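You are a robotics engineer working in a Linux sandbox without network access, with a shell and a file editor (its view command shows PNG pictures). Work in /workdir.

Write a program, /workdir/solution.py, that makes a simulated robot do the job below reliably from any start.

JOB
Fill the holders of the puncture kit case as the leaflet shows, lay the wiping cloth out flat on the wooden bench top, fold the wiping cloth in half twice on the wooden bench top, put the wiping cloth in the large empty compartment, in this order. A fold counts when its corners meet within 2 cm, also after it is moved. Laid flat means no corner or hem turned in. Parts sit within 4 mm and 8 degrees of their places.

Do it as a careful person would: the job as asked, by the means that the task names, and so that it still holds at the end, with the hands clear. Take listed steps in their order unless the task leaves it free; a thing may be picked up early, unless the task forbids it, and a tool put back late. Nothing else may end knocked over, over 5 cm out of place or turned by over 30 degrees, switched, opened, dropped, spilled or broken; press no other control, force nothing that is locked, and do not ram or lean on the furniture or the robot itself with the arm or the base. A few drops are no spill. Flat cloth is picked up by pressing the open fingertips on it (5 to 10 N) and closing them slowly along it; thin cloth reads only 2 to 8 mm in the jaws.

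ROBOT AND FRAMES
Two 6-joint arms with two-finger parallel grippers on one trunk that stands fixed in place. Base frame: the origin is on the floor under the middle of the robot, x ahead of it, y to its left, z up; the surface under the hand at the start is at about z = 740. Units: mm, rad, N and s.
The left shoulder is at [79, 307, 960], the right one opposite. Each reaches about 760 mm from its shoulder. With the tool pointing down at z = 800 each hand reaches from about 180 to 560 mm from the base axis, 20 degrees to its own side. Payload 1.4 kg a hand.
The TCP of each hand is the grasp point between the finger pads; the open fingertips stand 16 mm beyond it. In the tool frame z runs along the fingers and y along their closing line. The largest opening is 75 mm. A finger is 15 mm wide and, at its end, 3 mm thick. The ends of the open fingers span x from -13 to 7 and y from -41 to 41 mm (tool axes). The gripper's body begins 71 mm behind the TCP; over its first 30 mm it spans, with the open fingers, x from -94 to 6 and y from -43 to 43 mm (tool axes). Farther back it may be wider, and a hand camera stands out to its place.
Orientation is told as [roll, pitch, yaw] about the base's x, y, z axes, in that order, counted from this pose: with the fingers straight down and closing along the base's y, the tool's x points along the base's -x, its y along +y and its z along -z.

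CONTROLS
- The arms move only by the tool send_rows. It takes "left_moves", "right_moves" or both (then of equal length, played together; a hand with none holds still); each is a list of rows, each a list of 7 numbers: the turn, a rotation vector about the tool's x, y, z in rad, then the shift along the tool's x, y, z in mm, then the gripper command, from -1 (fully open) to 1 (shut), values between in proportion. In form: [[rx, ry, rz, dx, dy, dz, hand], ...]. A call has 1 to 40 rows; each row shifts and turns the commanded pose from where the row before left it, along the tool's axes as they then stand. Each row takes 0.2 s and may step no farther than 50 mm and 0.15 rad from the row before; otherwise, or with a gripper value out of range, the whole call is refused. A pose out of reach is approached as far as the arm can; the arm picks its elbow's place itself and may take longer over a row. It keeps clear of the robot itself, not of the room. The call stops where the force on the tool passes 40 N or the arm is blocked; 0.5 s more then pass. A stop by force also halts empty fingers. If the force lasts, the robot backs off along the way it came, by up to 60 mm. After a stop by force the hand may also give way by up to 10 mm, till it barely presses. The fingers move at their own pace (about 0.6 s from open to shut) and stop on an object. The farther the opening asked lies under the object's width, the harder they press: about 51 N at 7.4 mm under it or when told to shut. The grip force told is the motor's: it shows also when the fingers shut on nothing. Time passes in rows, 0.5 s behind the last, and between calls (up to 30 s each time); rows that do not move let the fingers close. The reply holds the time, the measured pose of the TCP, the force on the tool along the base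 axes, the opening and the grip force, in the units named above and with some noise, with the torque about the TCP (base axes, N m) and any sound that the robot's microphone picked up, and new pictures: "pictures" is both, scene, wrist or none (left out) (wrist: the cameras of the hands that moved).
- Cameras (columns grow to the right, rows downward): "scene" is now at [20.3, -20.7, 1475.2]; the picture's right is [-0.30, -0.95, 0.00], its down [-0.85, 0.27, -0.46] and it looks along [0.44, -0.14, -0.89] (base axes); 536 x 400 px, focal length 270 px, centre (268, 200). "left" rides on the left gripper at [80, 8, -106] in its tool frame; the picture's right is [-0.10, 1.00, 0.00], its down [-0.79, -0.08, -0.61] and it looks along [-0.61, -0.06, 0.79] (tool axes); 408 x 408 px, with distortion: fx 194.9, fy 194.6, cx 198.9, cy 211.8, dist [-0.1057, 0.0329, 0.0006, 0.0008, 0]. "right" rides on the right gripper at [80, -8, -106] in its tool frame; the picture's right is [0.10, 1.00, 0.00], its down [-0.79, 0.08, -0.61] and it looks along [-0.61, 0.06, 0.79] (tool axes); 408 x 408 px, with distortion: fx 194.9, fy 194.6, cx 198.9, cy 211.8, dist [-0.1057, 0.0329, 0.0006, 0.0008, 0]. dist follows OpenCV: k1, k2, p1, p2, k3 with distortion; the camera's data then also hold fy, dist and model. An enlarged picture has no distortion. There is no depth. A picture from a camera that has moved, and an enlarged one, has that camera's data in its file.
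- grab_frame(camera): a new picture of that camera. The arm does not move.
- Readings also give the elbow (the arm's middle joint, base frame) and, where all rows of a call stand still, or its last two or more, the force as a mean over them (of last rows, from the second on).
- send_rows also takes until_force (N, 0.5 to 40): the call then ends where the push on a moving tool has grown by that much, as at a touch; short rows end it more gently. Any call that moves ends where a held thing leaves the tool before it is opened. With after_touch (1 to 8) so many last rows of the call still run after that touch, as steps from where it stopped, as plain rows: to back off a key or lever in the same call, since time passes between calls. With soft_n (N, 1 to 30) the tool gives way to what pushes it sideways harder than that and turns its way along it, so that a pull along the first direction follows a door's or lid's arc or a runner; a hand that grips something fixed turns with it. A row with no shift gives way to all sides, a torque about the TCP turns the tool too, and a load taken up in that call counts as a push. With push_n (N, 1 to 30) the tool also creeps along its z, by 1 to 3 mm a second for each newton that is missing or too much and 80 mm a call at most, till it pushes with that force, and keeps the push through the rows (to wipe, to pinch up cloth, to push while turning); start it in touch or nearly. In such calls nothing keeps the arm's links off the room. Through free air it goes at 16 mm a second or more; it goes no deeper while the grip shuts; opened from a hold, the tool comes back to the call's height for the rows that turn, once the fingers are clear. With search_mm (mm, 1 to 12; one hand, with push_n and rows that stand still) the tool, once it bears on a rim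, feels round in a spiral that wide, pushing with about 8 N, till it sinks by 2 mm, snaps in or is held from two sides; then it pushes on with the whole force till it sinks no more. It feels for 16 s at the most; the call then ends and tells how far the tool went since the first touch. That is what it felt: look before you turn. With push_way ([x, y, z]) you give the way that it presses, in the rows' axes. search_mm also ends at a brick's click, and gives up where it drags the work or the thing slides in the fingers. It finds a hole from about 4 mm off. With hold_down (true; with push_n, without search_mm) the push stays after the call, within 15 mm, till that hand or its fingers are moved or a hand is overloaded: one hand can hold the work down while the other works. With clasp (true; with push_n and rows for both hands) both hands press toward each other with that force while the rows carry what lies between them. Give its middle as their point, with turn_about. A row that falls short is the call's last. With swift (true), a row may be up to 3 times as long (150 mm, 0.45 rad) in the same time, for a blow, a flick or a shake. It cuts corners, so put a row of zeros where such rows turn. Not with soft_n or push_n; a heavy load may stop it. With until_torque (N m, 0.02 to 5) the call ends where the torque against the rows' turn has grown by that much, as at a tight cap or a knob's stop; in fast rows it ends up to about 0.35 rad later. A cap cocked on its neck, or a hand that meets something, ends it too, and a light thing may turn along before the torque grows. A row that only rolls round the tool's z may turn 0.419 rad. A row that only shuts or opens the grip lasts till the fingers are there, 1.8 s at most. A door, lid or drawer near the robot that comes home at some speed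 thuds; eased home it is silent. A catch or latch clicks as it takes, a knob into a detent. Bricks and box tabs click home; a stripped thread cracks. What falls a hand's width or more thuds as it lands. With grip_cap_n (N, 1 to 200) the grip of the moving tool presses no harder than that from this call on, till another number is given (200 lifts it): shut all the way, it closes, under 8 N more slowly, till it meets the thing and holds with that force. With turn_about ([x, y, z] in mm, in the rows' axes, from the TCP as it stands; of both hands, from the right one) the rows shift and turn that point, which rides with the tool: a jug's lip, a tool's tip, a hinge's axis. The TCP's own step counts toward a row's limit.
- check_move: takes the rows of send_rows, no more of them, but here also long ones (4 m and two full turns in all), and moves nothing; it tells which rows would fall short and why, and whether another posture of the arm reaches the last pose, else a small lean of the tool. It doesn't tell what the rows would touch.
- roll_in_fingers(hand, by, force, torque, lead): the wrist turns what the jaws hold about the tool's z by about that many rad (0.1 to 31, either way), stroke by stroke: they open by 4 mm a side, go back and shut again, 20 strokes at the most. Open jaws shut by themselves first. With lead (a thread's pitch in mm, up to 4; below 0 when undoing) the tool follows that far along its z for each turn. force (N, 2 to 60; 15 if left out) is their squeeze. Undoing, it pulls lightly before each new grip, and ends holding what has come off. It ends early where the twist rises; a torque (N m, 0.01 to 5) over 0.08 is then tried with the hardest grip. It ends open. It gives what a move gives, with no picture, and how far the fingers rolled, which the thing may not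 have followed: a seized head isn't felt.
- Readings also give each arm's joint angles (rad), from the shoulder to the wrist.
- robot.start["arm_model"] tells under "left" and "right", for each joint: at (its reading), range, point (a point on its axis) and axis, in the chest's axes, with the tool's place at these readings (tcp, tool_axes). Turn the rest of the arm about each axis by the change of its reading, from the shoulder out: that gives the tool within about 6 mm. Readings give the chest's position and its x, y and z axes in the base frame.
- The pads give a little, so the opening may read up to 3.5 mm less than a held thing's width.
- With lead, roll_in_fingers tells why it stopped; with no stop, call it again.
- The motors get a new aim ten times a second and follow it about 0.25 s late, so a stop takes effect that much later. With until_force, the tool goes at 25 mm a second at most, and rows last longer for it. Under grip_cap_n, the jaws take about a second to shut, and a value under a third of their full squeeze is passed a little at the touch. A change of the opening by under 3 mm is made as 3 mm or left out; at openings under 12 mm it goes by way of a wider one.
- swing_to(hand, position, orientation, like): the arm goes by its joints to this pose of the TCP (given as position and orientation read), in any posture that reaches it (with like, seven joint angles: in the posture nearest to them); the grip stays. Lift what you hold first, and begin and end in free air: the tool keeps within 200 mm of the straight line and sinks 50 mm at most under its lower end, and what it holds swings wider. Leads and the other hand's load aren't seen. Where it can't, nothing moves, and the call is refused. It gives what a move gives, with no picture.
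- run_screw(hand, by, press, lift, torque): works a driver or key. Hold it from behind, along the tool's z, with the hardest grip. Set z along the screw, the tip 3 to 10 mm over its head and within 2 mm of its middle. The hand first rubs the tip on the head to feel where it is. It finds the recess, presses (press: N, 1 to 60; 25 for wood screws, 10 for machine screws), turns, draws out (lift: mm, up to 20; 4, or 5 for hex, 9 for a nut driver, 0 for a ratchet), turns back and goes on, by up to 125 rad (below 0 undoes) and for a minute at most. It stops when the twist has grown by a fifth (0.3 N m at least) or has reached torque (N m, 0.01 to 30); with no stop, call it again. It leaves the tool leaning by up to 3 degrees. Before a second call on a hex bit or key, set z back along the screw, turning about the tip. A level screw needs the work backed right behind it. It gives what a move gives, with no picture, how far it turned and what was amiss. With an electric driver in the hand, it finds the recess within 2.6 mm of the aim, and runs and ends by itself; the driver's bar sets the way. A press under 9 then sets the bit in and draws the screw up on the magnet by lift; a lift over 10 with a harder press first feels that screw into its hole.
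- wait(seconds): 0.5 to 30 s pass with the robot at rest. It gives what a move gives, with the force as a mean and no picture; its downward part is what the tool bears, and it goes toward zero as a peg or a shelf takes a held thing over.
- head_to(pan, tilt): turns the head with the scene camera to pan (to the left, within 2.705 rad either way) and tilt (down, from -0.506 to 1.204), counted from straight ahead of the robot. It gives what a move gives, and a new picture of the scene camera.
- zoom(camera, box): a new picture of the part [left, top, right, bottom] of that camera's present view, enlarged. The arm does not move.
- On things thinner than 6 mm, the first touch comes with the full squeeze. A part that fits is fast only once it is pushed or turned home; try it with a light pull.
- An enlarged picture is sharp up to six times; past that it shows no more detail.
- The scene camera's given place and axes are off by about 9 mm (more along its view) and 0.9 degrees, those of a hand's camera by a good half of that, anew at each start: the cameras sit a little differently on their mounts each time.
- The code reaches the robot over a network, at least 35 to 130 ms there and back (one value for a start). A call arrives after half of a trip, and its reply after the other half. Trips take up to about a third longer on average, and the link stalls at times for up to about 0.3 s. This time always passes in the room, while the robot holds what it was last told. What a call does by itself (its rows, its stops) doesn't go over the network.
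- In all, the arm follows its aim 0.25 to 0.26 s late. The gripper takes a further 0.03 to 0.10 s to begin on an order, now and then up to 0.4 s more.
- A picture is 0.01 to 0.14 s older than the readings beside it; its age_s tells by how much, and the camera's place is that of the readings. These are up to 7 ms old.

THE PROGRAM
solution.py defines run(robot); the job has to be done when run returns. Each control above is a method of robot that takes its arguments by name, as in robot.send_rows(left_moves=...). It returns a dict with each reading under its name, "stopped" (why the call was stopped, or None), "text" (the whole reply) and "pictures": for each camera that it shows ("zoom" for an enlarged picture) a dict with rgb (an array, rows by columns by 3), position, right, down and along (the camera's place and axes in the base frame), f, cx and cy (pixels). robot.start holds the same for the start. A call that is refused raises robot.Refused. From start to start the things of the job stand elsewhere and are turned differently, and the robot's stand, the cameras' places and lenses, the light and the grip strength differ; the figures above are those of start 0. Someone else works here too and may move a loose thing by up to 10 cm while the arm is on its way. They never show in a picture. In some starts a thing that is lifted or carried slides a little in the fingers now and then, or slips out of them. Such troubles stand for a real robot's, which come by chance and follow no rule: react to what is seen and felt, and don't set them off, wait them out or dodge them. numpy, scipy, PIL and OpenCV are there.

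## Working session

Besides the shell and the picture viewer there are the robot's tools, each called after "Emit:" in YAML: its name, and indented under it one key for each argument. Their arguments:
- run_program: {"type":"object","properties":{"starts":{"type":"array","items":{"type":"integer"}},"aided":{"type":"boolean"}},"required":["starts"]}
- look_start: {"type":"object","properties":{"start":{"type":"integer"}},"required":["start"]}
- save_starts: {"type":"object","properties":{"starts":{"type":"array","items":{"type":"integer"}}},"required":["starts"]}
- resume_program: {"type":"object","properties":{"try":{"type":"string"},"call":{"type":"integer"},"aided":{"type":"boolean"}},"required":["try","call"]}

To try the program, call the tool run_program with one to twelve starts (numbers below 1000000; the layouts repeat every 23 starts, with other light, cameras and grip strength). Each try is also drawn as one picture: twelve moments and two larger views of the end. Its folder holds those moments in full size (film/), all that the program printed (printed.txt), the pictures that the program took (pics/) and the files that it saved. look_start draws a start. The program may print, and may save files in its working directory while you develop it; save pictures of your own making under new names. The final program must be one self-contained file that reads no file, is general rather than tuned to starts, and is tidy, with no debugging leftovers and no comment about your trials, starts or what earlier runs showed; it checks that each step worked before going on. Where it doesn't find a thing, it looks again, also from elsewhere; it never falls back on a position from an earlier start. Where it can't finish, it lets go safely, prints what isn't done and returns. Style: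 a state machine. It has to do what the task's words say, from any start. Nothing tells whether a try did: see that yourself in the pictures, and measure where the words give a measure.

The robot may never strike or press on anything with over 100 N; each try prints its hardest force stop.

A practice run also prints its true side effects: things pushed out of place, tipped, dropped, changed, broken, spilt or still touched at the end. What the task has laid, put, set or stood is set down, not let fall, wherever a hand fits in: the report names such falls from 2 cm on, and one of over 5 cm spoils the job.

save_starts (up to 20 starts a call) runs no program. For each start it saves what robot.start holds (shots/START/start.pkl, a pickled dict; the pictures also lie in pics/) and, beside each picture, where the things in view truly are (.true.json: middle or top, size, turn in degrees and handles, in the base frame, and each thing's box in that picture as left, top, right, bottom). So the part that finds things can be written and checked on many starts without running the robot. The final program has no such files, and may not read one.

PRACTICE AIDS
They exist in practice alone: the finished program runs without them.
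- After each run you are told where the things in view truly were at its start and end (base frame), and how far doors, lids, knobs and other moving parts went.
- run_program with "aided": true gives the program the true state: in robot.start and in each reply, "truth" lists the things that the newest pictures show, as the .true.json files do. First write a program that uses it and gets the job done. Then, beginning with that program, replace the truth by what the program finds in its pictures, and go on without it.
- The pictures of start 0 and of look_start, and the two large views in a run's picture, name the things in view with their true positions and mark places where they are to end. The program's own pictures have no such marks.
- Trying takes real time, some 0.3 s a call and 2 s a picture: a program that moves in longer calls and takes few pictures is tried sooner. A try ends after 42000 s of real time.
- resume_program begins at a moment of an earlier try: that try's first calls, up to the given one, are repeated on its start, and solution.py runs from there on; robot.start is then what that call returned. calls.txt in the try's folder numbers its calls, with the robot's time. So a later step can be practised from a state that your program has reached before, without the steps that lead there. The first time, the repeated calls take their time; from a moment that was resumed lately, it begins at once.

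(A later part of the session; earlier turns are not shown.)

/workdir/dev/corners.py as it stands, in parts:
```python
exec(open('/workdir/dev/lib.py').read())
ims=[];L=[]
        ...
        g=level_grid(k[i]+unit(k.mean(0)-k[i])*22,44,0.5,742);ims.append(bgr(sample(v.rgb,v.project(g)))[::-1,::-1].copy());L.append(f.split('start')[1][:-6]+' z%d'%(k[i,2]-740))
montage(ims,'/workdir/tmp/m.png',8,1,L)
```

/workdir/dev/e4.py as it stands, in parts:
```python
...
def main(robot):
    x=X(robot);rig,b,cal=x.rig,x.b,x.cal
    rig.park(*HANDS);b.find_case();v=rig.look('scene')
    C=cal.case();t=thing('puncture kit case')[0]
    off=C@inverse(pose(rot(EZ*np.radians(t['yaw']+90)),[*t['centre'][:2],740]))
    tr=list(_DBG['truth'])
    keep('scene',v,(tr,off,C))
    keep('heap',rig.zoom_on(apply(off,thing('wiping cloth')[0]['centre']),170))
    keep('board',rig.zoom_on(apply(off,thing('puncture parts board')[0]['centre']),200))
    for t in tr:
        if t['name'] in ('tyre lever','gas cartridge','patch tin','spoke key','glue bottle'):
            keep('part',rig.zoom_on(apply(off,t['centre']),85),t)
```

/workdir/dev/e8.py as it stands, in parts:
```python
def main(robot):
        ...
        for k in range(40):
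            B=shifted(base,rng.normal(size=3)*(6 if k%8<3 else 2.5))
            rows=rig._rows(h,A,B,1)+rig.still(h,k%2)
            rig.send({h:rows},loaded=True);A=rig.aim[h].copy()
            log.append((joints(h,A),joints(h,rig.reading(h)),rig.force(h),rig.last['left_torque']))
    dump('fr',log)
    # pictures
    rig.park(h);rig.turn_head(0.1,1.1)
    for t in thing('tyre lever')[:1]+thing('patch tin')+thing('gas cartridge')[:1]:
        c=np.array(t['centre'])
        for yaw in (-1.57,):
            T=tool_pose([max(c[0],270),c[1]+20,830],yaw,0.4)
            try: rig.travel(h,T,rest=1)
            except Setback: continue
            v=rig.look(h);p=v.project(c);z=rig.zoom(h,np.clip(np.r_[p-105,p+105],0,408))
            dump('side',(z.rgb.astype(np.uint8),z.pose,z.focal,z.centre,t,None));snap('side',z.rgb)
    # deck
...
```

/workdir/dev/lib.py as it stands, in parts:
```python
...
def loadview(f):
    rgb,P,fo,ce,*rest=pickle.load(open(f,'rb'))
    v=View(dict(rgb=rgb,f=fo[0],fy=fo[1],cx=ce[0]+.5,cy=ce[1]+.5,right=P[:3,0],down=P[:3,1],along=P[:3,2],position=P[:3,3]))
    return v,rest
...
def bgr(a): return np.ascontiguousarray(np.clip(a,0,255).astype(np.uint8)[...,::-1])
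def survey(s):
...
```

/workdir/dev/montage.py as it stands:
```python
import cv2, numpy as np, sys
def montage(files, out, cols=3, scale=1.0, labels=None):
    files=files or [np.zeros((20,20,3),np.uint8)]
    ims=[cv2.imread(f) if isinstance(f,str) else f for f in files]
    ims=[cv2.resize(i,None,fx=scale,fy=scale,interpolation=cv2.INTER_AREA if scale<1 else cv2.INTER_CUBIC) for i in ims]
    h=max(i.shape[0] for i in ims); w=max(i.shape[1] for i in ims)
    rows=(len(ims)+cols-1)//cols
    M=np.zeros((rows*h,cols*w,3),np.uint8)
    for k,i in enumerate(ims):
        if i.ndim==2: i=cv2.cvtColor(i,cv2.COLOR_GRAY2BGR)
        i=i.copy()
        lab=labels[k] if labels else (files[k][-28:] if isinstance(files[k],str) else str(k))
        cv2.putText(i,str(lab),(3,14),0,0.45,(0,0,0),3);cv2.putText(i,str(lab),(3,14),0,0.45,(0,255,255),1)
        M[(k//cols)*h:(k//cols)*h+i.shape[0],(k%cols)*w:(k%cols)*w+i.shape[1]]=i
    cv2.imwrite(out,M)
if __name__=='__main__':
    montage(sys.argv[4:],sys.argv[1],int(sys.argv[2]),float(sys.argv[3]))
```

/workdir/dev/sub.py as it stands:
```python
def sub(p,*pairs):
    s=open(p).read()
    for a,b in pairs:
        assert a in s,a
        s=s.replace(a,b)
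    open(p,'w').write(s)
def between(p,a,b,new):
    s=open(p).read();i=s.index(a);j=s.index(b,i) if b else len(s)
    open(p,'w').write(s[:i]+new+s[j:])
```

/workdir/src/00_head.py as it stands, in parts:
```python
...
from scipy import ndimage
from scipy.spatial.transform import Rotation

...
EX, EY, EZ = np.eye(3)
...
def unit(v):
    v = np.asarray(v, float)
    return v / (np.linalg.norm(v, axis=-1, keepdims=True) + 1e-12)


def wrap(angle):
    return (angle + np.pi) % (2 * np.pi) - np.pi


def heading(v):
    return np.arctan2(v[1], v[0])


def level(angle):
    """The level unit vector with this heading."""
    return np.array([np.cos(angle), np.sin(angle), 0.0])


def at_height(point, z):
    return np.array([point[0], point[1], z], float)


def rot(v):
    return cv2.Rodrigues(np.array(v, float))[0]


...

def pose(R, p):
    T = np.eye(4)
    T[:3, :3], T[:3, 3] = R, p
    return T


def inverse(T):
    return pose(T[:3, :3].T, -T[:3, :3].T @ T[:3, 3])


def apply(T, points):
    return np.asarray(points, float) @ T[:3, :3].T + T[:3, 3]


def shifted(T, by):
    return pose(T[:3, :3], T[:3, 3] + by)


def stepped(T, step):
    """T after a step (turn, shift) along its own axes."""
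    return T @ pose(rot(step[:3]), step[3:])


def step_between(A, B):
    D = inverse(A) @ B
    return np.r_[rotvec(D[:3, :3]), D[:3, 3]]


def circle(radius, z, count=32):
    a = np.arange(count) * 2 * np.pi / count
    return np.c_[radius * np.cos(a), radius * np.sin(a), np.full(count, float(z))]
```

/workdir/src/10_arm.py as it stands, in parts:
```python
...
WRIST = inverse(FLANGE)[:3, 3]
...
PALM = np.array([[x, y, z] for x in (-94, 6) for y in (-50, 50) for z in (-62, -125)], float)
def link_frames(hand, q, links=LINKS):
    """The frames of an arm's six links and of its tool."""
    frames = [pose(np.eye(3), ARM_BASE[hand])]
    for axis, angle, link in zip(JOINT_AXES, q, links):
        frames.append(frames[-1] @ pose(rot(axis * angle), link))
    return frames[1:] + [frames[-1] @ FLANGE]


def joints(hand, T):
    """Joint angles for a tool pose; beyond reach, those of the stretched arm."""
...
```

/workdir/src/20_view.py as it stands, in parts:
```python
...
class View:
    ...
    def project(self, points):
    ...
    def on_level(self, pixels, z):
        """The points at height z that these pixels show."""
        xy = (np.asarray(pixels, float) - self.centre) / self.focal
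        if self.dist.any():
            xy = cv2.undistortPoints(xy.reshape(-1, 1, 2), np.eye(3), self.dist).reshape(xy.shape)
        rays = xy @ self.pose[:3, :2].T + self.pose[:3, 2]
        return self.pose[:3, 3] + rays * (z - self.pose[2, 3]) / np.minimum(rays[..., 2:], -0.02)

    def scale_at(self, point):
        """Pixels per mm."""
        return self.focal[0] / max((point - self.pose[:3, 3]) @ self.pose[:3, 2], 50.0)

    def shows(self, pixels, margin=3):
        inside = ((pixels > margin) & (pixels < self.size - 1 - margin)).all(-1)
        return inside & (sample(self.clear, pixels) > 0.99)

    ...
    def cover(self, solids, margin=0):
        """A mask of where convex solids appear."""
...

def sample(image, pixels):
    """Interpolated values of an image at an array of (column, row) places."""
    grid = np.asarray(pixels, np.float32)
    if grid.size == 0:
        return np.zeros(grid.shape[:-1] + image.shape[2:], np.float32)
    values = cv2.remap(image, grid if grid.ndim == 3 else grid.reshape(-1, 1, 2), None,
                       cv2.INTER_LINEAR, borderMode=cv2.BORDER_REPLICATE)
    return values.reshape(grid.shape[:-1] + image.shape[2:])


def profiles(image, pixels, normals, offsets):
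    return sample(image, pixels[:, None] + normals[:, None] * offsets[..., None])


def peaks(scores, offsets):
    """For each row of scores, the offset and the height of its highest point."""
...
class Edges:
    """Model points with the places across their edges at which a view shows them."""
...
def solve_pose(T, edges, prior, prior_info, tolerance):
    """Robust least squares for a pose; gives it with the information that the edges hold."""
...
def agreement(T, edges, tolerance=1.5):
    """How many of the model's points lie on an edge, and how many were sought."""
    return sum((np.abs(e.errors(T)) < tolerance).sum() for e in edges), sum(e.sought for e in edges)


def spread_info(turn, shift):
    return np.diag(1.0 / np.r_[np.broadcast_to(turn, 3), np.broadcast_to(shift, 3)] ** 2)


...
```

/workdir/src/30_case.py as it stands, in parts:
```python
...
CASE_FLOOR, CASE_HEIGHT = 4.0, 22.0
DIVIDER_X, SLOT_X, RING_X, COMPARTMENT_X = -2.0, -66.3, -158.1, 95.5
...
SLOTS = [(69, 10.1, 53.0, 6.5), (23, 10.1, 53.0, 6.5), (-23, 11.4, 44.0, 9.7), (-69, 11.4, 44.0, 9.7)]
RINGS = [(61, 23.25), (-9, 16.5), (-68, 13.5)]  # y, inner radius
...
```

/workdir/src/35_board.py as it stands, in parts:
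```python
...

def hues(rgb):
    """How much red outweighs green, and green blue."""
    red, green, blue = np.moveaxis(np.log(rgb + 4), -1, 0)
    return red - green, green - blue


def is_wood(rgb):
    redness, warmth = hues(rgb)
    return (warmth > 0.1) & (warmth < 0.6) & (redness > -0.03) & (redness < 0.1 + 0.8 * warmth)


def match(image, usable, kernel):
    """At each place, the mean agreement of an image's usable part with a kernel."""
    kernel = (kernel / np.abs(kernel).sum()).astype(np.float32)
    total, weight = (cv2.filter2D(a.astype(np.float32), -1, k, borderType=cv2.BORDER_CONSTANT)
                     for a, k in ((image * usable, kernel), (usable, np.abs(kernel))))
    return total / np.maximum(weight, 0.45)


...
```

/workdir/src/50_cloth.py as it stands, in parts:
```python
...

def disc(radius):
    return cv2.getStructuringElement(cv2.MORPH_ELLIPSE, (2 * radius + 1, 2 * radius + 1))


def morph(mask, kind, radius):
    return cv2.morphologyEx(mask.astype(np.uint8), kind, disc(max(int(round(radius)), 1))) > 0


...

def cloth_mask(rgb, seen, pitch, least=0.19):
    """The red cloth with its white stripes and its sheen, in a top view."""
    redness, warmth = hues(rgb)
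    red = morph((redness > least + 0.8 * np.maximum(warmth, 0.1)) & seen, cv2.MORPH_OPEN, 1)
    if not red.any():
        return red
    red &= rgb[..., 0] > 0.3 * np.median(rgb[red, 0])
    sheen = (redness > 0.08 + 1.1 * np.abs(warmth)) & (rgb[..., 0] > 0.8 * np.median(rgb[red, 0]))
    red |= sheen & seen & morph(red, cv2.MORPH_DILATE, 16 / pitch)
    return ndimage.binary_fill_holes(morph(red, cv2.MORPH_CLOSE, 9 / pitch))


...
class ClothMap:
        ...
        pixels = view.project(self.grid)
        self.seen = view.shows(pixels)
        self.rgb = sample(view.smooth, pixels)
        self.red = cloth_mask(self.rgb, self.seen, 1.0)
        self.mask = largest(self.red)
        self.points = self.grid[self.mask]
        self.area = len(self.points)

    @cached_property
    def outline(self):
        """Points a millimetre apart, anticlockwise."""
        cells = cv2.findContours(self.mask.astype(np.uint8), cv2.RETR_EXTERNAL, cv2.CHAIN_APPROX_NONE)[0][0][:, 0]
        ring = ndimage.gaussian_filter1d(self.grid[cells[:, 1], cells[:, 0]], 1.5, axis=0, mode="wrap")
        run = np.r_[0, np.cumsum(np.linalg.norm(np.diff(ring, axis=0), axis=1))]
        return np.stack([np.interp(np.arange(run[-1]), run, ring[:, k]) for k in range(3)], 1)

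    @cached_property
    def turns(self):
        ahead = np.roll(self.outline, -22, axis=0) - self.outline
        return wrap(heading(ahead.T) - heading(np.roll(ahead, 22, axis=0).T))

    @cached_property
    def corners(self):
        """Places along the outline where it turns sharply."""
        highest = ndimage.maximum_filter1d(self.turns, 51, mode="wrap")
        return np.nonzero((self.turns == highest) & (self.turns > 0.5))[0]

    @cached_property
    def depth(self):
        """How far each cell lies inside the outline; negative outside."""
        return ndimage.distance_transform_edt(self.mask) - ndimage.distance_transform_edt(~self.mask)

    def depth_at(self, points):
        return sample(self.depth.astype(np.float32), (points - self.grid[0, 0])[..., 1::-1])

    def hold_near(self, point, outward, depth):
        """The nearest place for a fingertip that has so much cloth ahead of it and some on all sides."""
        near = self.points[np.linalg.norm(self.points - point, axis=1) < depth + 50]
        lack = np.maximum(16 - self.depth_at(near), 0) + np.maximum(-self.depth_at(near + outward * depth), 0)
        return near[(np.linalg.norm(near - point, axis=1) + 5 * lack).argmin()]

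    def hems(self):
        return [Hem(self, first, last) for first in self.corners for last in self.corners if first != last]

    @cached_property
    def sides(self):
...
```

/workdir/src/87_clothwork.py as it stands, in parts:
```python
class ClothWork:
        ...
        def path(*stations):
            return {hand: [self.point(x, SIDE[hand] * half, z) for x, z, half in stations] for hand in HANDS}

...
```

```bash
cd /workdir && cat > tmp/a.py <<'E'
exec(open('/workdir/dev/lib.py').read())
import re,collections
im=np.full((2*150,6*170,3),255,np.uint8)
for r,d in enumerate(sorted(glob.glob('runs/027*'))):
    L=pickle.load(open(glob.glob(d+'/*_fr.pkl')[0],'rb'))
    A=np.array([l[0] for l in L]);Q=np.array([l[1] for l in L])
    e=(A-Q)[1:]*1000;dq=np.diff(Q,axis=0)*1000
    for j in range(6):
        cv2.line(im,(j*170,r*150+75),(j*170+160,r*150+75),(200,200,200));cv2.line(im,(j*170+80,r*150),(j*170+80,r*150+145),(200,200,200))
        for k in range(len(e)):
            cv2.circle(im,(int(j*170+80+np.clip(dq[k,j]*3,-78,78)),int(r*150+75-np.clip(e[k,j]*6,-74,74))),1,[(255,0,0),(0,160,0),(0,0,255)][(k+1)//40],-1)
    print([ (np.round(np.percentile(e[dq[:,j]>1.5,j],[20,50,80]),1).tolist(),np.round(np.percentile(e[dq[:,j]<-1.5,j],[20,50,80]),1).tolist()) for j in range(6)])
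    D=pickle.load(open(glob.glob(d+'/*_deck.pkl')[0],'rb'))
    for t,n in collections.Counter(re.sub(r'-?[\d.]{2,}','#',x[2])[:330] for x in D).most_common(3): print(n,t)
S=[cv2.resize(cv2.imread(f),(340,340)) for f in sorted(glob.glob('runs/027_start7/*side.jpg'))]
cv2.imwrite('tmp/m.png',np.vstack([im,np.hstack(S)]))
E
python3 tmp/a.py
```

```text
[([2.3, 4.2, 6.3], [-2.6, 0.0, 1.3]), ([1.1, 6.4, 10.6], [-11.8, -7.8, -4.4]), ([-4.3, 1.8, 8.2], [-11.3, -3.3, 2.0]), ([-0.7, 2.4, 6.4], [-6.3, -3.2, 0.9]), ([-1.5, 0.4, 2.2], [-2.3, -1.7, -0.1]), ([3.9, 6.7, 8.6], [-1.6, -0.3, 2.0])]
113 left hand would fall short: row 2 (row 2: the arm would meet the robot's body; short by # mm and # rad; no clear posture reaches the last pose from here; it does with the tool turned by [#, #, #] rad about the base axes)
98 left hand would fall short: row 2 (row 2: the arm would meet the robot's body; short by # mm and # rad; no clear posture reaches the last pose from here)
47 every row is in reach
[([1.4, 4.0, 5.8], [-3.4, -2.2, -0.1]), ([2.4, 6.8, 11.0], [-11.3, -8.3, -3.2]), ([-7.5, -4.4, 0.2], [-15.9, -11.2, -6.4]), ([3.2, 8.0, 10.8], [0.6, 3.2, 5.7]), ([-0.7, 1.5, 3.7], [-2.8, -1.2, 0.5]), ([0.9, 2.3, 3.9], [-5.3, -3.5, -1.0])]
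112 left hand would fall short: row 2 (row 2: the arm would meet the robot's body; short by # mm and # rad; no clear posture reaches the last pose from here)
91 left hand would fall short: row 2 (row 2: the arm would meet the robot's body; short by # mm and # rad; no clear posture reaches the last pose from here; it does with the tool turned by [#, #, #] rad about the base axes)
48 every row is in reach
```

View /workdir/tmp/m.png

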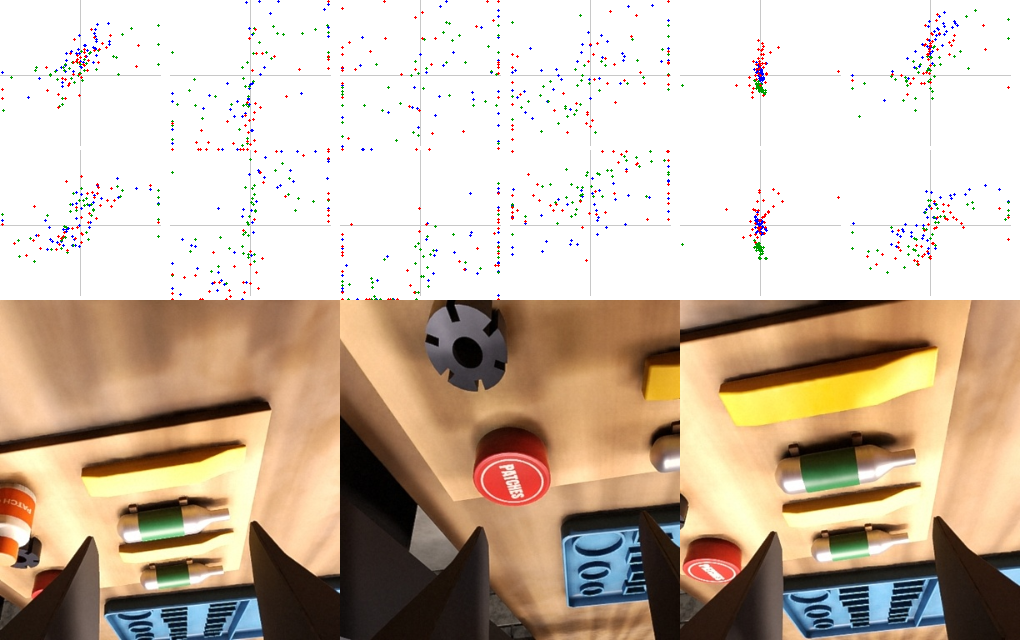

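```bash
cd /workdir && cat > tmp/a.py <<'E'
exec(open('/workdir/dev/lib.py').read())
import re
D=sum([pickle.load(open(f,'rb')) for f in glob.glob('runs/027*/*_deck.pkl')],[])
ok=np.array(['every row' in x[2] for x in D]);Ts=np.array([x[0] for x in D])
short=np.array([0 if o else float(re.search(r'short by ([\d.]+) mm',x[2]).group(1)) for o,x in zip(ok,D)])
W=np.array([apply(T,WRIST) for T in Ts]);C=np.array([apply(T,[80,8,-106]) for T in Ts]);P=np.array([apply(T,PALM)[:,0].min() for T in Ts])
im=np.full((420,1000,3),255,np.uint8)
for T,o,w,c,p,s in zip(Ts,ok,W,C,P,short):
    col=(0,170,0) if o else (255,0,0) if s<12 else (0,0,255)
    cv2.circle(im,(int((w[0]-160)*4),int(410-(c[0]-50)*1.5)),2,col,-1)
for x in range(160,281,20): cv2.putText(im,str(x),((x-160)*4,415),0,0.35,(0,0,0))
for y in range(50,320,25): cv2.putText(im,str(y),(0,int(410-(y-50)*1.5)),0,0.35,(0,0,0))
v,(t,_)=loadview(sorted(glob.glob('runs/027_start7/*side.pkl'))[2])
im[:260,480:]=cv2.resize(bgr(v.rgb)[35:175,40:320],(520,260),interpolation=cv2.INTER_CUBIC)
v,(t,_)=loadview(sorted(glob.glob('runs/027_start12/*side.pkl'))[0])
im[260:,480:]=cv2.resize(bgr(v.rgb)[160:246,60:340],(520,160),interpolation=cv2.INTER_CUBIC)
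cv2.imwrite('tmp/m.png',im)
print(np.sort(Ts[ok,0,3])[:12])
for T in Ts[ok][np.argsort(Ts[ok,0,3])[:6]]: print(T[:3,3],T[:3,2],T[:3,0],apply(T,WRIST),apply(T,[80,8,-106]))
E
python3 tmp/a.py
```

```text
[172.1  174.17 175.17 179.63 180.51 186.78 189.49 190.32 190.6  190.65 192.09 192.18]
[172.1   57.37 767.49] [-0.32  0.38 -0.87] [-0.91  0.14  0.4 ] [265.41 -11.34 894.63] [135.73  36.18 893.7 ]
[174.17  54.85 768.46] [-0.18  0.01 -0.98] [-0.98  0.04  0.18] [247.6   51.91 924.  ] [115.13  65.22 887.23]
[175.17 145.54 798.48] [-0.2   0.04 -0.98] [-0.96  0.17  0.21] [251.35 132.39 952.15] [120.9  163.02 918.68]
[179.63  31.63 767.51] [-0.28 -0.4  -0.87] [-0.89 -0.23  0.39] [265.46 108.78 895.07] [135.22  63.23 888.87]
[180.51   6.68 768.47] [-0.19  0.03 -0.98] [-0.97  0.15  0.19] [255.04  -4.88 923.08] [124.5   23.47 887.98]
[186.78  76.53 768.75] [ 0.12 -0.02 -0.99] [-0.98  0.13 -0.13] [209.3   73.65 939.27] [ 95.83  96.24 863.83]
```

View /workdir/tmp/m.png

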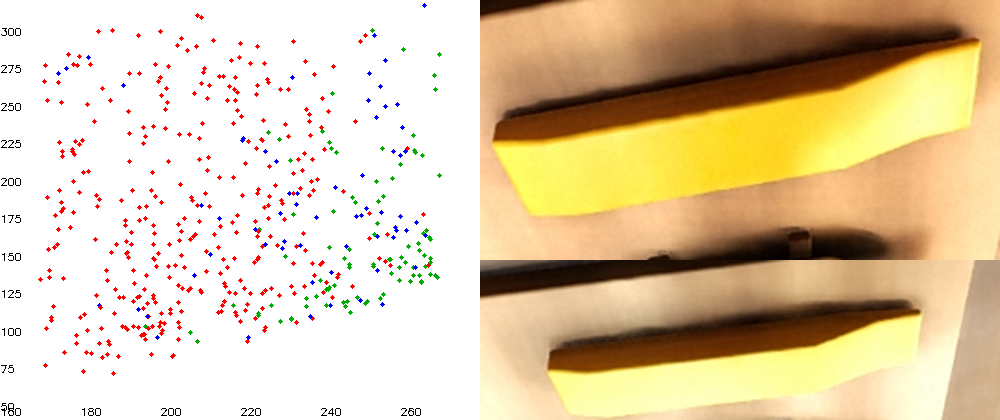

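```bash
cd /workdir && cat > tmp/a.py <<'E'
exec(open('/workdir/dev/lib.py').read())
from scipy.optimize import minimize
D=sum([pickle.load(open(f,'rb')) for f in glob.glob('runs/027*/*_deck.pkl')],[])
ok=np.array(['every row' in x[2] for x in D]);Ts=np.array([x[0] for x in D])
names=['wrist','j4','palm','cam','palmL','palmR','back','finger']
P=np.array([[apply(T,WRIST),link_frames('left',joints('left',T))[3][:3,3],*apply(T,[[-44,0,-95],[80,8,-106],[-44,45,-80],[-44,-45,-80],[-80,0,-80],[-20,0,-40]])] for T in Ts])
def clear(p,use):
    d=np.hypot(np.maximum(P[...,0]-p[0],0),np.maximum(np.maximum(P[...,2]-p[1],p[2]-P[...,2]),0))
    return (d-p[3:])[:,use].min(1)
for use in ([0],[2],[0,2],[0,2,3],[0,2,4,5],[0,1,2,3,4,5,6,7]):
    best=None
    for k in range(6):
        p0=np.r_[150,895,870,70,40,60,0,20,20,20,20]+np.random.randn(11)*10
        r=minimize(lambda p:np.logaddexp(0,-clear(p,use)*(2*ok-1)/3).sum(),p0,method='Powell')
        if best is None or r.fun<best.fun: best=r
    print([names[u] for u in use],round(best.fun),((clear(best.x,use)>0)!=ok).sum(),best.x[:3],best.x[3:][use])
E
python3 tmp/a.py
```

```text
['wrist'] 232 72 [190.46 912.22 863.48] [67.85]
['palm'] 136 43 [184.   865.19 846.43] [60.3]
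['wrist', 'palm'] 128 45 [179.11 873.04 809.29] [88.51 61.17]
['wrist', 'palm', 'cam'] 95 41 [172.4  858.73 782.2 ] [87.02 70.47  7.07]
['wrist', 'palm', 'palmL', 'palmR'] 128 47 [168.22 866.12 879.56] [100.92  72.14  40.79   9.63]
['wrist', 'j4', 'palm', 'cam', 'palmL', 'palmR', 'back', 'finger'] 94 34 [162.87 856.7  813.55] [94.57 33.35 78.43  8.69 46.77 27.01 25.43 -3.35]
```

```bash
cd /workdir && cat > tmp/a.py <<'E'
exec(open('/workdir/dev/lib.py').read())
import re
D=sum([pickle.load(open(f,'rb')) for f in glob.glob('runs/027*/*_deck.pkl')],[])
ok=np.array(['every row' in x[2] for x in D]);Ts=np.array([x[0] for x in D])
short=np.array([0 if o else float(re.search(r'short by ([\d.]+) mm',x[2]).group(1)) for o,x in zip(ok,D)])
im=np.full((300,900,3),255,np.uint8)
for x,o,s in zip(D,ok,short):
    T=x[0];p=apply(T,[-44,0,-95]);col=(0,170,0) if o else (0,0,255)
    cv2.circle(im,(int((p[0]-150)*2.2),int(290-(p[1]+60)*0.62)),2,col,-1)
    e=shifted(T,unit(x[1][:3,3]-T[:3,3])*s)
    p=apply(e,[-44,0,-95])
    cv2.circle(im,(300+int((p[0]-180)*2.2),int(290-abs(T[0,1])*280)),2,col,-1)
    cv2.circle(im,(600+int((p[0]-180)*2.2),int(150-T[0,0]*140)),2,col,-1)
for x in range(160,281,20): cv2.putText(im,str(x),(int((x-150)*2.2),298),0,0.35,(0,0,0));cv2.putText(im,str(x+20),(300+int((x-160)*2.2),298),0,0.35,(0,0,0))
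cv2.imwrite('tmp/m.png',im)
E
python3 tmp/a.py
```

```text
(no output)
```

View /workdir/tmp/m.png

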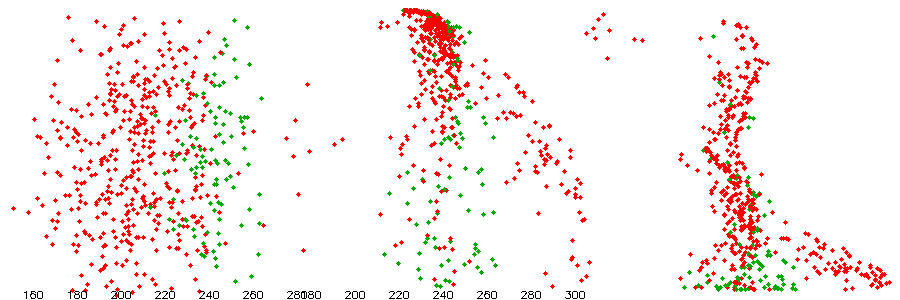

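```bash
cd /workdir
python3 - <<'E'
import sys;sys.path.insert(0,'/workdir/dev')
from sub import *
s=open('/workdir/src/50_cloth.py').read()
a=s.index('def disc(radius)');b=s.index('def cloth_mask')
util=s[a:b];open('/workdir/src/50_cloth.py','w').write(s[:a]+s[b:])
s=open('/workdir/src/35_board.py').read()
a=s.index('def hues(rgb)');b=s.index('def match(')
util+=s[a:b];open('/workdir/src/35_board.py','w').write(s[:a]+s[b:])
open('/workdir/src/20_view.py','a').write('\n\n'+util.rstrip()+'\n')
sub('/workdir/src/20_view.py',('''

def sample(image''','''
    @cached_property
    def shades(self):
        """Each pixel's cell in a 16 x 16 x 16 table of colours."""
        redness, warmth = np.arcsinh(4 * np.array(hues(self.smooth)))
        cells = np.stack([6 + 4 * redness, 6 + 4 * warmth, np.sqrt(self.smooth.max(-1))], -1)
        return np.clip(cells, 0, 15).astype(int) @ [256, 16, 1]

    @cached_property
    def colours(self):
        """Masks of the parts' colours, judged against the wood in the picture."""
        redness, warmth = hues(self.smooth)
        value = self.smooth.max(-1)
        yellowness = (self.smooth[..., 1] - self.smooth[..., 2]) / (self.smooth[..., 1] + 150)
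        wood = is_wood(self.smooth) & (self.clear > 0) & (value > 50)

        def of_wood(image, percent, usual):
            return np.percentile(image[wood], percent) if wood.mean() > 0.05 else usual

        warm = (warmth > 0.9) | (yellowness > of_wood(yellowness, 85, 0.15) + 0.07)
        dark = value < 0.5 * of_wood(value, 50, np.median(value))
        return {"yellow": warm & (redness < 0.32 * warmth) & (redness > -0.2),
                "orange": (warmth > 0.65) & (redness > 0.32 * warmth) & (redness < 1.25 * warmth) & ~dark,
                "green": (redness < -0.2) & (warmth > 0.1),
                "red": (redness > 0.4) & (redness > 2 * warmth) & (value > 40),
                "black": (value < 0.6 * of_wood(value, 50, 130)) & (np.abs(redness + warmth) < 0.35),
                "pale": (np.abs(redness + warmth + 0.08) < 0.08 + 0.45 * of_wood(redness + warmth, 30, 0.5)) & ~dark}


def sample(image'''))
E
cat > src/40_parts.py <<'E'


# ----------------------------------------------------------------------------- the parts
# A part's frame lies in its middle. Round parts have z as their axis; the fingers close along y.

class Solid:
    """A convex piece of a part, of one colour."""

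    def __init__(self, colour, points):
        self.colour, self.points = colour, np.asarray(points, float)
        self.middle = self.points.mean(0)
        self.planes = np.unique(np.round(ConvexHull(self.points).equations, 5), axis=0)

    def blocks(self, points, eye):
        """Which points it hides from an eye."""
        rate = unit(eye - points) @ self.planes[:, :3].T + 1e-9
        crossing = -(points @ self.planes[:, :3].T + self.planes[:, 3] + 0.15) / rate
        return np.where(rate < 0, crossing, 0).max(1) < np.where(rate > 0, crossing, np.inf).min(1)


def turned(colour, *profile):
    return Solid(colour, np.concatenate([circle(radius, z) for z, radius in profile]))


UPRIGHT, LYING = np.eye(3), rot(EY * np.pi / 2)


class Kind:
    """A kind of part: its shape, the ways it can rest, where it is gripped and where it belongs.

    The first solid has the colour by which it is found; the first stance is the one in its holder.
    The fingertips go `sink` below the point `grip`.
    """

    def __init__(self, name, solids, stances, holders, grip, sink, is_round=True):
        self.name, self.solids, self.stances, self.is_round = name, solids, stances, is_round
        self.grip, self.sink, self.colour = np.array(grip, float), sink, solids[0].colour
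        self.corners = np.concatenate([solid.points for solid in solids])
        self.width = np.ptp(self.corners[:, 1])
        self.radius = np.linalg.norm(self.corners, axis=1).max()
        self.seats = [self.resting(stances[0], 0.0, [x, y, CASE_FLOOR]) for x, y in holders]
        cells = np.stack(np.meshgrid(*(np.linspace(-h, h, int(h / 3) + 2) for h in self.corners.max(0))), -1)
        cells = cells.reshape(-1, 3)
        inside = [(cells @ s.planes[:, :3].T + s.planes[:, 3]).max(1) < 1 for s in solids]
        self.cloud = cells[np.any(inside, 0)]

    def resting(self, stance, yaw, ground):
        return pose(rot(EZ * yaw) @ stance, ground - EZ * (self.corners @ stance[2]).min())

    def spins_freely(self, R):
        return self.is_round and abs(R[2, 2]) > 0.7

    def slant(self, T):
        """The turn that takes a pose to the nearest stance."""
        if self.is_round:
            axis = T[:3, 2]
            ends = [level(heading(axis)) if abs(s[2, 2]) < 0.5 else EZ for s in self.stances]
            return min((turn_between(axis, end) for end in ends), key=np.linalg.norm)
        return min((turn_between(T[:3, :3] @ s[2], EZ) for s in self.stances), key=np.linalg.norm)

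    def misfit(self, T, seat):
        """The distance and the angle by which a pose differs from a seat."""
        turn = turn_between(T[:3, 2], seat[:3, 2]) if self.is_round else step_between(T, seat)[:3]
        return np.linalg.norm(T[:3, 3] - seat[:3, 3]), np.linalg.norm(turn)

    def variants(self, T):
        """The poses that look the same and have their y about level."""
        if not self.is_round:
            return [T]
        first = -np.arctan2(T[2, 1], -T[2, 0])
        spun = [T @ pose(rot(EZ * (first + a)), 0) for a in np.radians(np.arange(0, 360, 15))]
        return [S for S in spun if abs(S[2, 1]) < 0.14]


LEVER_PROFILE = ((-52, -6), (52, -6), (52, -3.5), (22, 6), (-52, 3))
LEVER = Kind("tyre lever", [Solid("yellow", [[x, y, z] for x, z in LEVER_PROFILE for y in (-9, 9)])],
             [UPRIGHT, rot(EX * np.pi / 2), rot(-EX * np.pi / 2)],
             [(SLOT_X, slot[0]) for slot in SLOTS[:2]], (0, 0, 0), 3.0, is_round=False)
CARTRIDGE = Kind("gas cartridge",
                 [turned("green", (-21, 11), (12, 11)),
                  turned("pale", (-43, 0.5), (-42.2, 4.2), (-39.8, 7.8), (-36.2, 10.2), (-32, 11), (-21, 11)),
                  turned("pale", (12, 11), (17, 11), (23, 9), (30, 4.6)), turned("pale", (30, 4.6), (43, 4.6))],
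                 [LYING], [(SLOT_X, slot[0]) for slot in SLOTS[2:]], (0, 0, 0), 7.0)
TIN = Kind("patch tin", [turned("red", (3, 23.5), (11, 23.5)), turned("red", (-11, 22.5), (3, 22.5))],
           [UPRIGHT, LYING], [(RING_X, RINGS[0][0])], (0, 0, 0), 1.0)
KEY = Kind("spoke key", [turned("black", (-8, 16), (8, 16))],
           [UPRIGHT, LYING], [(RING_X, RINGS[1][0])], (0, 0, 0), -0.5)
GLUE = Kind("glue bottle",
            [turned("orange", (-20, 13), (3, 13)), turned("orange", (13, 8), (26, 8)),
             turned("pale", (-26, 12), (-25, 13), (-20, 13)), turned("pale", (3, 13), (8, 13), (13, 8))],
            [UPRIGHT, LYING], [(RING_X, RINGS[2][0])], (0, 0, -3), 8.0)
KINDS = (LEVER, CARTRIDGE, TIN, KEY, GLUE)  # in the leaflet's order


def patches(view, kind, T):
    """Where each colour of a part appears, and the background around it."""
    eye = apply(inverse(T), view.pose[:3, 3])
    masks, taken = {}, view.clear == 0
    for solid in sorted(kind.solids, key=lambda s: abs(s.middle[2] - eye[2])):
        own = view.cover([apply(T, solid.points)])
        masks[solid.colour] = masks.get(solid.colour, False) | own & ~taken
        taken = taken | own
    return masks, view.cover([apply(T, kind.corners)], int(9 * view.scale_at(T[:3, 3]))) & ~taken


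def likeness(view, kind, T):
    """How well the colours in a view agree with a part at a pose, from 0 to 1."""
    masks, around = patches(view, kind, T)
    near = np.any([around, *masks.values()], 0)
    overlap = {c: (own & view.colours[c]).sum() / ((own | near & view.colours[c]).sum() + 30)
               for c, own in masks.items()}
    return (overlap[kind.colour] + np.mean(list(overlap.values()))) / 2


def part_edges(view, kind, T, reach):
    """The outlines of a part's colours, which are told from their surroundings as they now appear."""
    masks, around = patches(view, kind, T)
    near = np.any([around, *masks.values()], 0)
    eye, offsets = apply(inverse(T), view.pose[:3, 3]), np.arange(-reach - 1, reach + 1.2, 0.5)
    belongs, edges = {}, []
    for colour, own in masks.items():
        inside, outside = (ndimage.gaussian_filter(
            np.bincount(view.shades[m], minlength=4096).reshape(16, 16, 16) / (m.sum() + 1), 0.5).ravel()
            for m in (own, near & ~own))
        odds = (inside / (inside + outside + 1e-5)).astype(np.float32)
        belongs[colour] = 0.7 * odds[view.shades] + np.float32(0.3) * view.colours[colour]
    for solid in kind.solids:
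        points, pixels, normals = outline(view, T, solid.points)
        keep = view.shows(pixels)
        for neighbour in kind.solids:
            keep &= ~neighbour.blocks(points, eye)
        points, pixels, normals = points[keep], pixels[keep], normals[keep]
        fall = sum(-np.sign(d) * profiles(belongs[solid.colour], pixels, normals, offsets + d) for d in (-4, -2, 2, 4))
        before, after = (profiles(view.smooth, pixels, normals, offsets + d) for d in (-1, 1))
        found, height = peaks(np.clip(fall, 0, 1.2) * np.linalg.norm(after - before, axis=-1) ** 0.3, offsets)
        edges.append(Edges(view, points, normals, pixels + normals * found[:, None], np.clip(height / 2 - 0.4, 0, 1)))
    return edges


def fit_part(view, kind, guess, prior_info, reaches=(6, 4, 2.5, 1.5, 1.2)):
    """A part's pose in a view, and how well it fits, from 0 to 1. The reaches are in mm."""
    T, scale = guess, view.scale_at(guess[:3, 3])
    for reach in reaches:
        reach = max(reach * scale, 2.0)
        edges = part_edges(view, kind, T, reach)
        T, _ = solve_pose(T, edges, guess, 4 * prior_info, reach / 3)
    good, sought = agreement(T, edges, max(0.45 * scale, 1.0))
    return T, np.sqrt(good / max(sought, 20) * likeness(view, kind, T))


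def resting_info(T, slant, height):
    """What is known of a part that rests on something: about its slant and its height."""
    to_part = np.kron(np.eye(2), T[:3, :3].T)
    return to_part @ spread_info([slant, slant, 1.0], [30, 30, height]) @ to_part.T


def blobs(view, kind, z):
    """The middles, as pixels, of patches that have a kind's colour and could be of its size."""
    scale = view.scale_at(view.on_level(view.centre, z))
    mask = morph(view.colours[kind.colour] & (view.clear > 0), cv2.MORPH_CLOSE, 1.5 * scale)
    mask = morph(ndimage.binary_fill_holes(mask) if kind in (TIN, KEY) else mask, cv2.MORPH_OPEN, kind.width * scale / 7)
    found = []
    for ring in cv2.findContours(mask.astype(np.uint8), cv2.RETR_EXTERNAL, cv2.CHAIN_APPROX_SIMPLE)[0]:
        middle, sides, _ = cv2.minAreaRect(view.on_level(ring[:, 0], z)[:, :2].astype(np.float32))
        if 0.4 * kind.width < min(sides) and 0.45 * kind.radius < max(sides) < 3.2 * kind.radius:
            found.append(view.project(at_height(middle, z)))
    return found


def guesses(view, kind, pixel, ground):
    """The few resting poses that best explain a patch of a kind's colour."""
    poses = []
    for stance in kind.stances:
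        tried = []
        for solid in (s for s in kind.solids if s.colour == kind.colour):
            for yaw in np.radians([0] if kind.spins_freely(stance) else np.arange(0, 360, 10)):
                T = kind.resting(stance, yaw, EZ * ground)
                anchor = apply(T, solid.middle if kind.is_round else np.zeros(3))
                T = shifted(T, view.on_level(pixel, anchor[2]) - anchor)
                tried.append((likeness(view, kind, T), yaw, T))
        best = max(tried, key=lambda t: t[0])
        poses += [best] + sorted((t for t in tried if np.cos(t[1] - best[1]) < 0), key=lambda t: t[0])[-1:]
    top = max(score for score, _, _ in poses)
    return [T for score, _, T in poses if score > max(0.7 * top, 0.15)]
E
python3 - <<'E'
import sys;sys.path.insert(0,'/workdir/dev')
from sub import *
sub('/workdir/src/00_head.py',('from scipy.spatial.transform','from scipy.spatial import ConvexHull\nfrom scipy.spatial.transform'),
('def pose(R, p):','''def turn_between(a, b):
    """The shortest turn from one unit vector to another."""
    return unit(np.cross(a, b) + 1e-9) * np.arccos(np.clip(a @ b, -1, 1))


def pose(R, p):'''))
E
cat > dev/p1.py <<'E'
exec(open('/workdir/dev/lib.py').read())
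KN={k.name:k for k in KINDS}
def drawfit(v,kind,T,size=150,lab=''):
    c=v.project(T[:3,3]);r=(kind.radius+10)*v.scale_at(T[:3,3]);k=size/(2*r)
    M=np.array([[k,0,size/2-k*c[0]],[0,k,size/2-k*c[1]]]);im=cv2.warpAffine(bgr(v.smooth if k<0.8 else v.rgb),M,(size,size))
    eye=apply(inverse(T),v.pose[:3,3])
    for s in kind.solids:
        P,p,n=outline(v,T,s.points,4/k);keep=np.ones(len(P),bool)
        for o in kind.solids: keep&=~o.blocks(P,eye)
        for q in p[keep]:
            q=np.round(M@np.r_[q,1]).astype(int)
            if (q>=0).all() and (q<size).all(): im[q[1],q[0]]=(255,0,255)
    return im
E
cat > tmp/a.py <<'E'
exec(open('/workdir/dev/p1.py').read())
ims=[];L=[]
for s in map(int,sys.argv[1:]):
    S=survey(s)
    for v,t in S['parts']:
        kind=KN[t['name']];c=apply(S['off'],t['centre']);t0=time.time()
        g=740 if t['foot_top_z'][0]<744 else 749
        B=[b for b in blobs(v,kind,c[2]) if np.linalg.norm(v.on_level(b,c[2])-c)<25]
        F=[fit_part(v,kind,G,resting_info(G,0.2 if t['tilt']>8 else 0.03,3)) for b in B for G in guesses(v,kind,b,g)]
        F.sort(key=lambda f:-f[1])
        if not F: print(s,t['name'],'none',len(B));T=pose(np.eye(3),c)
        else: T=F[0][0];print(s,t['name'][-5:],len(B),np.array([f[1] for f in F]),T[:3,3]-c,int(np.degrees(wrap(heading(T[:3,2 if kind.is_round else 0])-np.radians(t['yaw']+90)))),int(np.degrees(np.linalg.norm(kind.slant(T)))),t['tilt'],'%.1fs'%(time.time()-t0))
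        ims.append(drawfit(v,kind,T));L.append(s)
montage(ims,'tmp/m.png',7,1,L)
E
python3 tmp/a.py 23 32 39
```

```text
23 lever 1 [0.85 0.83 0.81 0.77 0.76 0.74] [ 0.29  0.71 -5.4 ] 7 16 10 0.2s
23 lever 1 [0.86 0.85] [-1.55 -0.47 -4.04] -179 3 0 0.1s
23 ridge 1 [0.65 0.63] [-5.9   0.02 -0.07] 0 0 2 0.1s
23 ridge 1 [0.67 0.61] [-6.04  0.22  0.14] 0 0 2 0.2s
23 h tin 1 [0.63 0.41 0.36] [-1.43 -1.51 -1.3 ] -135 0 0 0.1s
23 e key 1 [0.72 0.46 0.46] [-2.3  -1.23 -0.43] -127 0 0 0.1s
23 ottle 1 [0.67] [-2.69 -0.88  0.04] -114 0 0 0.2s
32 lever 1 [0.81 0.77 0.59 0.58 0.54 0.51] [ 1.18 -0.5  -1.94] 0 1 0 0.2s
32 lever 1 [0.59 0.56 0.25 0.23 0.23 0.18] [11.25 -0.52 -2.37] 0 0 0 0.2s
32 ridge 1 [0.69 0.69] [0.2  2.01 0.65] -179 0 135 0.2s
32 ridge 1 [0.7  0.68] [3.04 0.13 1.2 ] 0 0 7 0.2s
32 h tin 1 [0.64 0.38 0.37] [ 0.09 -0.17 -1.64] -165 0 0 0.1s
32 e key 1 [0.84 0.84 0.7 ] [-1.51 -0.39  0.51] -77 0 29 0.1s
32 ottle 2 [0.76 0.76 0.53] [ 1.42 -0.57 -1.19] 0 0 90 0.4s
39 lever 1 [0.69 0.67 0.62 0.6  0.58 0.56] [-2.84 -0.45 -5.04] 0 16 46 0.3s
39 lever 1 [0.82 0.81 0.66 0.62 0.58 0.56] [-1.43 -1.31 -1.89] 0 2 0 0.2s
39 ridge 1 [0.71 0.65] [-6.62 -1.02 -0.91] 0 0 2 0.2s
39 ridge 1 [0.66 0.59] [-6.84 -1.21  0.51] 0 0 2 0.2s
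39 h tin 1 [0.7  0.4  0.39] [-1.22 -1.65 -2.66] 73 0 0 0.1s
39 e key 1 [0.71 0.51 0.51] [-3.07 -2.76 -0.84] -97 0 0 0.1s
39 ottle 2 [0.72 0.28 0.23] [-3.8  -4.06  0.23] -140 0 0 0.3s
```

View /workdir/tmp/m.png

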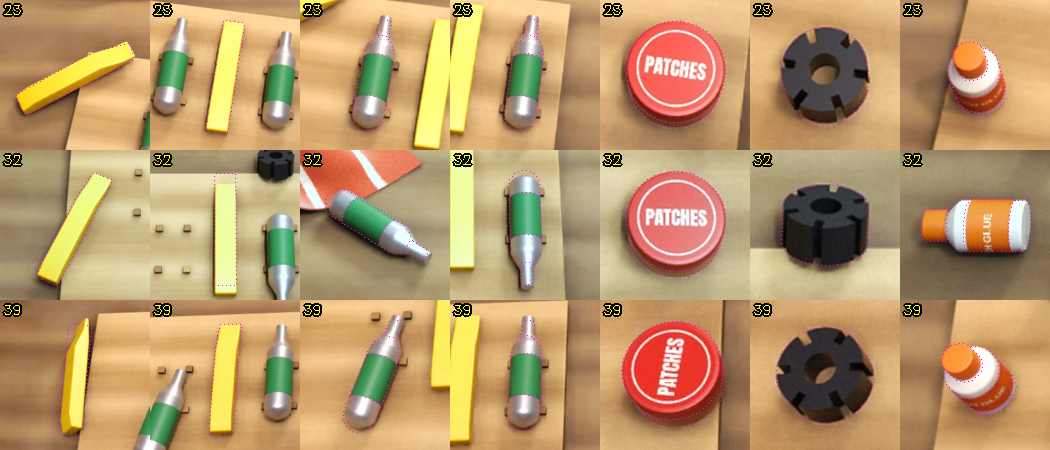

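```bash
cd /workdir && cat > dev/shape.py <<'E'
exec(open('/workdir/dev/p1.py').read())
from scipy.optimize import least_squares
def mk(name,p):
    k=copy(KN[name])
    if name=='tyre lever':
        prof=((-52,-6),(52,-6),(52,p[0]),(p[1],6),(p[2],p[3]),(-52,p[4]));k.solids=[Solid('yellow',[[x,y,z] for x,z in prof for y in (-p[5],p[5])])]
    if name=='gas cartridge':
        k.solids=[turned("green",(p[0],p[7]),(p[1],p[7])),turned("pale",(-43,0.5),(-42.2,4.2),(-39.8,7.8),(-36.2,10.2),(-32,11),(p[0],11)),turned("pale",(p[1],11),(p[2],11),(p[3],9),(p[4],p[5])),turned("pale",(p[4],p[5]),(43,p[6]))]
    if name=='patch tin': k.solids=[turned("red",(p[0],p[1]),(10,p[1]),(11,p[2])),turned("red",(-11,p[3]),(p[0],p[3]))]
    if name=='spoke key': k.solids=[turned("black",(-8,p[0]),(p[1],p[0]))]
    if name=='glue bottle': k.solids=[turned("orange",(p[0],p[5]),(p[1],p[5])),turned("orange",(p[3],p[4]),(26,p[4])),turned("pale",(-26,12),(-25,13),(p[0],13)),turned("pale",(p[1],13),(p[2],13),(p[3],p[6]))]
    k.corners=np.concatenate([s.points for s in k.solids]);return k
def refine(name,p,obs):
    p=np.array(p,float);p0=p.copy()
    for it in range(6):
        k=mk(name,p);H=np.eye(len(p))*0.3;g=H@(p-p0);sc=[]
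        for o in obs:
            v,T,info=o;T,s=fit_part(v,k,T,info,(3,2,1.5));o[1]=T;sc.append(s)
            if s<0.55: continue
            E=part_edges(v,k,T,4)
            def err(kk,TT):
                out=[]
                for e,sd in zip(E,kk.solids):
                    q=v.project(apply(TT,sd.points));out.append((e.normals@q.T).max(1)-(e.seen*e.normals).sum(1))
                return np.concatenate(out)
            e0=err(k,T);w=np.concatenate([e.weights for e in E])/(1+(e0/1.2)**2)**2
            J=[(err(mk(name,p+0.1*np.eye(len(p))[i]),T)-err(mk(name,p-0.1*np.eye(len(p))[i]),T))/0.2 for i in range(len(p))]
            J+=[(err(k,stepped(T,n))-err(k,stepped(T,-n)))/(2*n.sum()) for n in np.diag([1e-3]*3+[0.05]*3)]
            J=np.array(J).T;A=J.T*w@J;b=J.T*w@e0;n=len(p);A[n:,n:]+=info*4
            S=A[:n,n:]@np.linalg.inv(A[n:,n:]);H+=A[:n,:n]-S@A[n:,:n];g+=b[:n]-S@b[n:]
        p-=np.clip(np.linalg.solve(H,g),-2.5,2.5)
    print(name,p,np.sqrt(np.diag(np.linalg.inv(H))),np.median(sc),len(obs));return p
P0={'tyre lever':[-3.5,20,-42,4,0,9],'gas cartridge':[-24.5,8.5,16,22,30,4.8,4.5,11],'patch tin':[3,23,22.3,22.5],'spoke key':[16,8],'glue bottle':[-20,3,8,13,8,13,8]}
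E
cat > tmp/a.py <<'E'
exec(open('/workdir/dev/shape.py').read())
obs={n:[] for n in P0}
def add(v,t,c,sl):
    k=mk(t['name'],P0[t['name']]);g=740 if t['foot_top_z'][0]<744 else 749
    B=sorted(blobs(v,KN[t['name']],c[2]),key=lambda b:np.linalg.norm(v.on_level(b,c[2])-c))[:1]
    F=[fit_part(v,k,G,resting_info(G,sl,3)) for b in B for G in guesses(v,k,b,g) if k.is_round or (G[2,2]>.9 and G[:3,0]@level(np.radians(t['yaw']+90))>0)]
    if F: T=max(F,key=lambda f:f[1])[0];obs[t['name']].append([v,T,resting_info(T,sl,3)])
for s in range(23,46):
    S=survey(s)
    for v,t in S['parts']:
        if t['tilt']<8 or t['tilt']>80: add(v,t,apply(S['off'],t['centre']),0.01)
for f in glob.glob('runs/027*/*side.pkl'):
    v,(t,_)=loadview(f);add(v,t,np.array(t['centre']),0.1)
    if 'cart' in t['name']: t=dict(t,name='tyre lever');add(v,t,np.array(t['centre'])+[0,46,0],0.1)
ims=[]
for n in P0:
    p=refine(n,P0[n],obs[n])
    for o in obs[n][-(3 if 'lever' in n else 1):]: ims.append(drawfit(o[0],mk(n,p),o[1],230))
montage(ims,'tmp/m.png',4,1)
E
python3 tmp/a.py
```

```text
tyre lever [ -2.78  18.73 -43.66   4.66   1.2    8.51] [0.12 1.23 1.15 0.21 0.43 0.01] 0.9022028590372113 37
gas cartridge [-24.46   8.22  16.8   21.68  30.09   4.28   4.58  11.14] [0.03 0.03 0.16 0.13 0.15 0.06 0.05 0.01] 0.7931939359887223 43
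patch tin [ 2.48 23.06 21.73 22.48] [0.26 0.02 0.89 0.03] 0.7232193599282596 24
spoke key [15.85  8.38] [0.03 0.16] 0.7332345493148135 21
glue bottle [-19.54   2.04   7.75  14.45   7.78  13.2    6.57] [0.08 0.07 0.13 0.11 0.02 0.02 0.27] 0.7874372214238513 21
```

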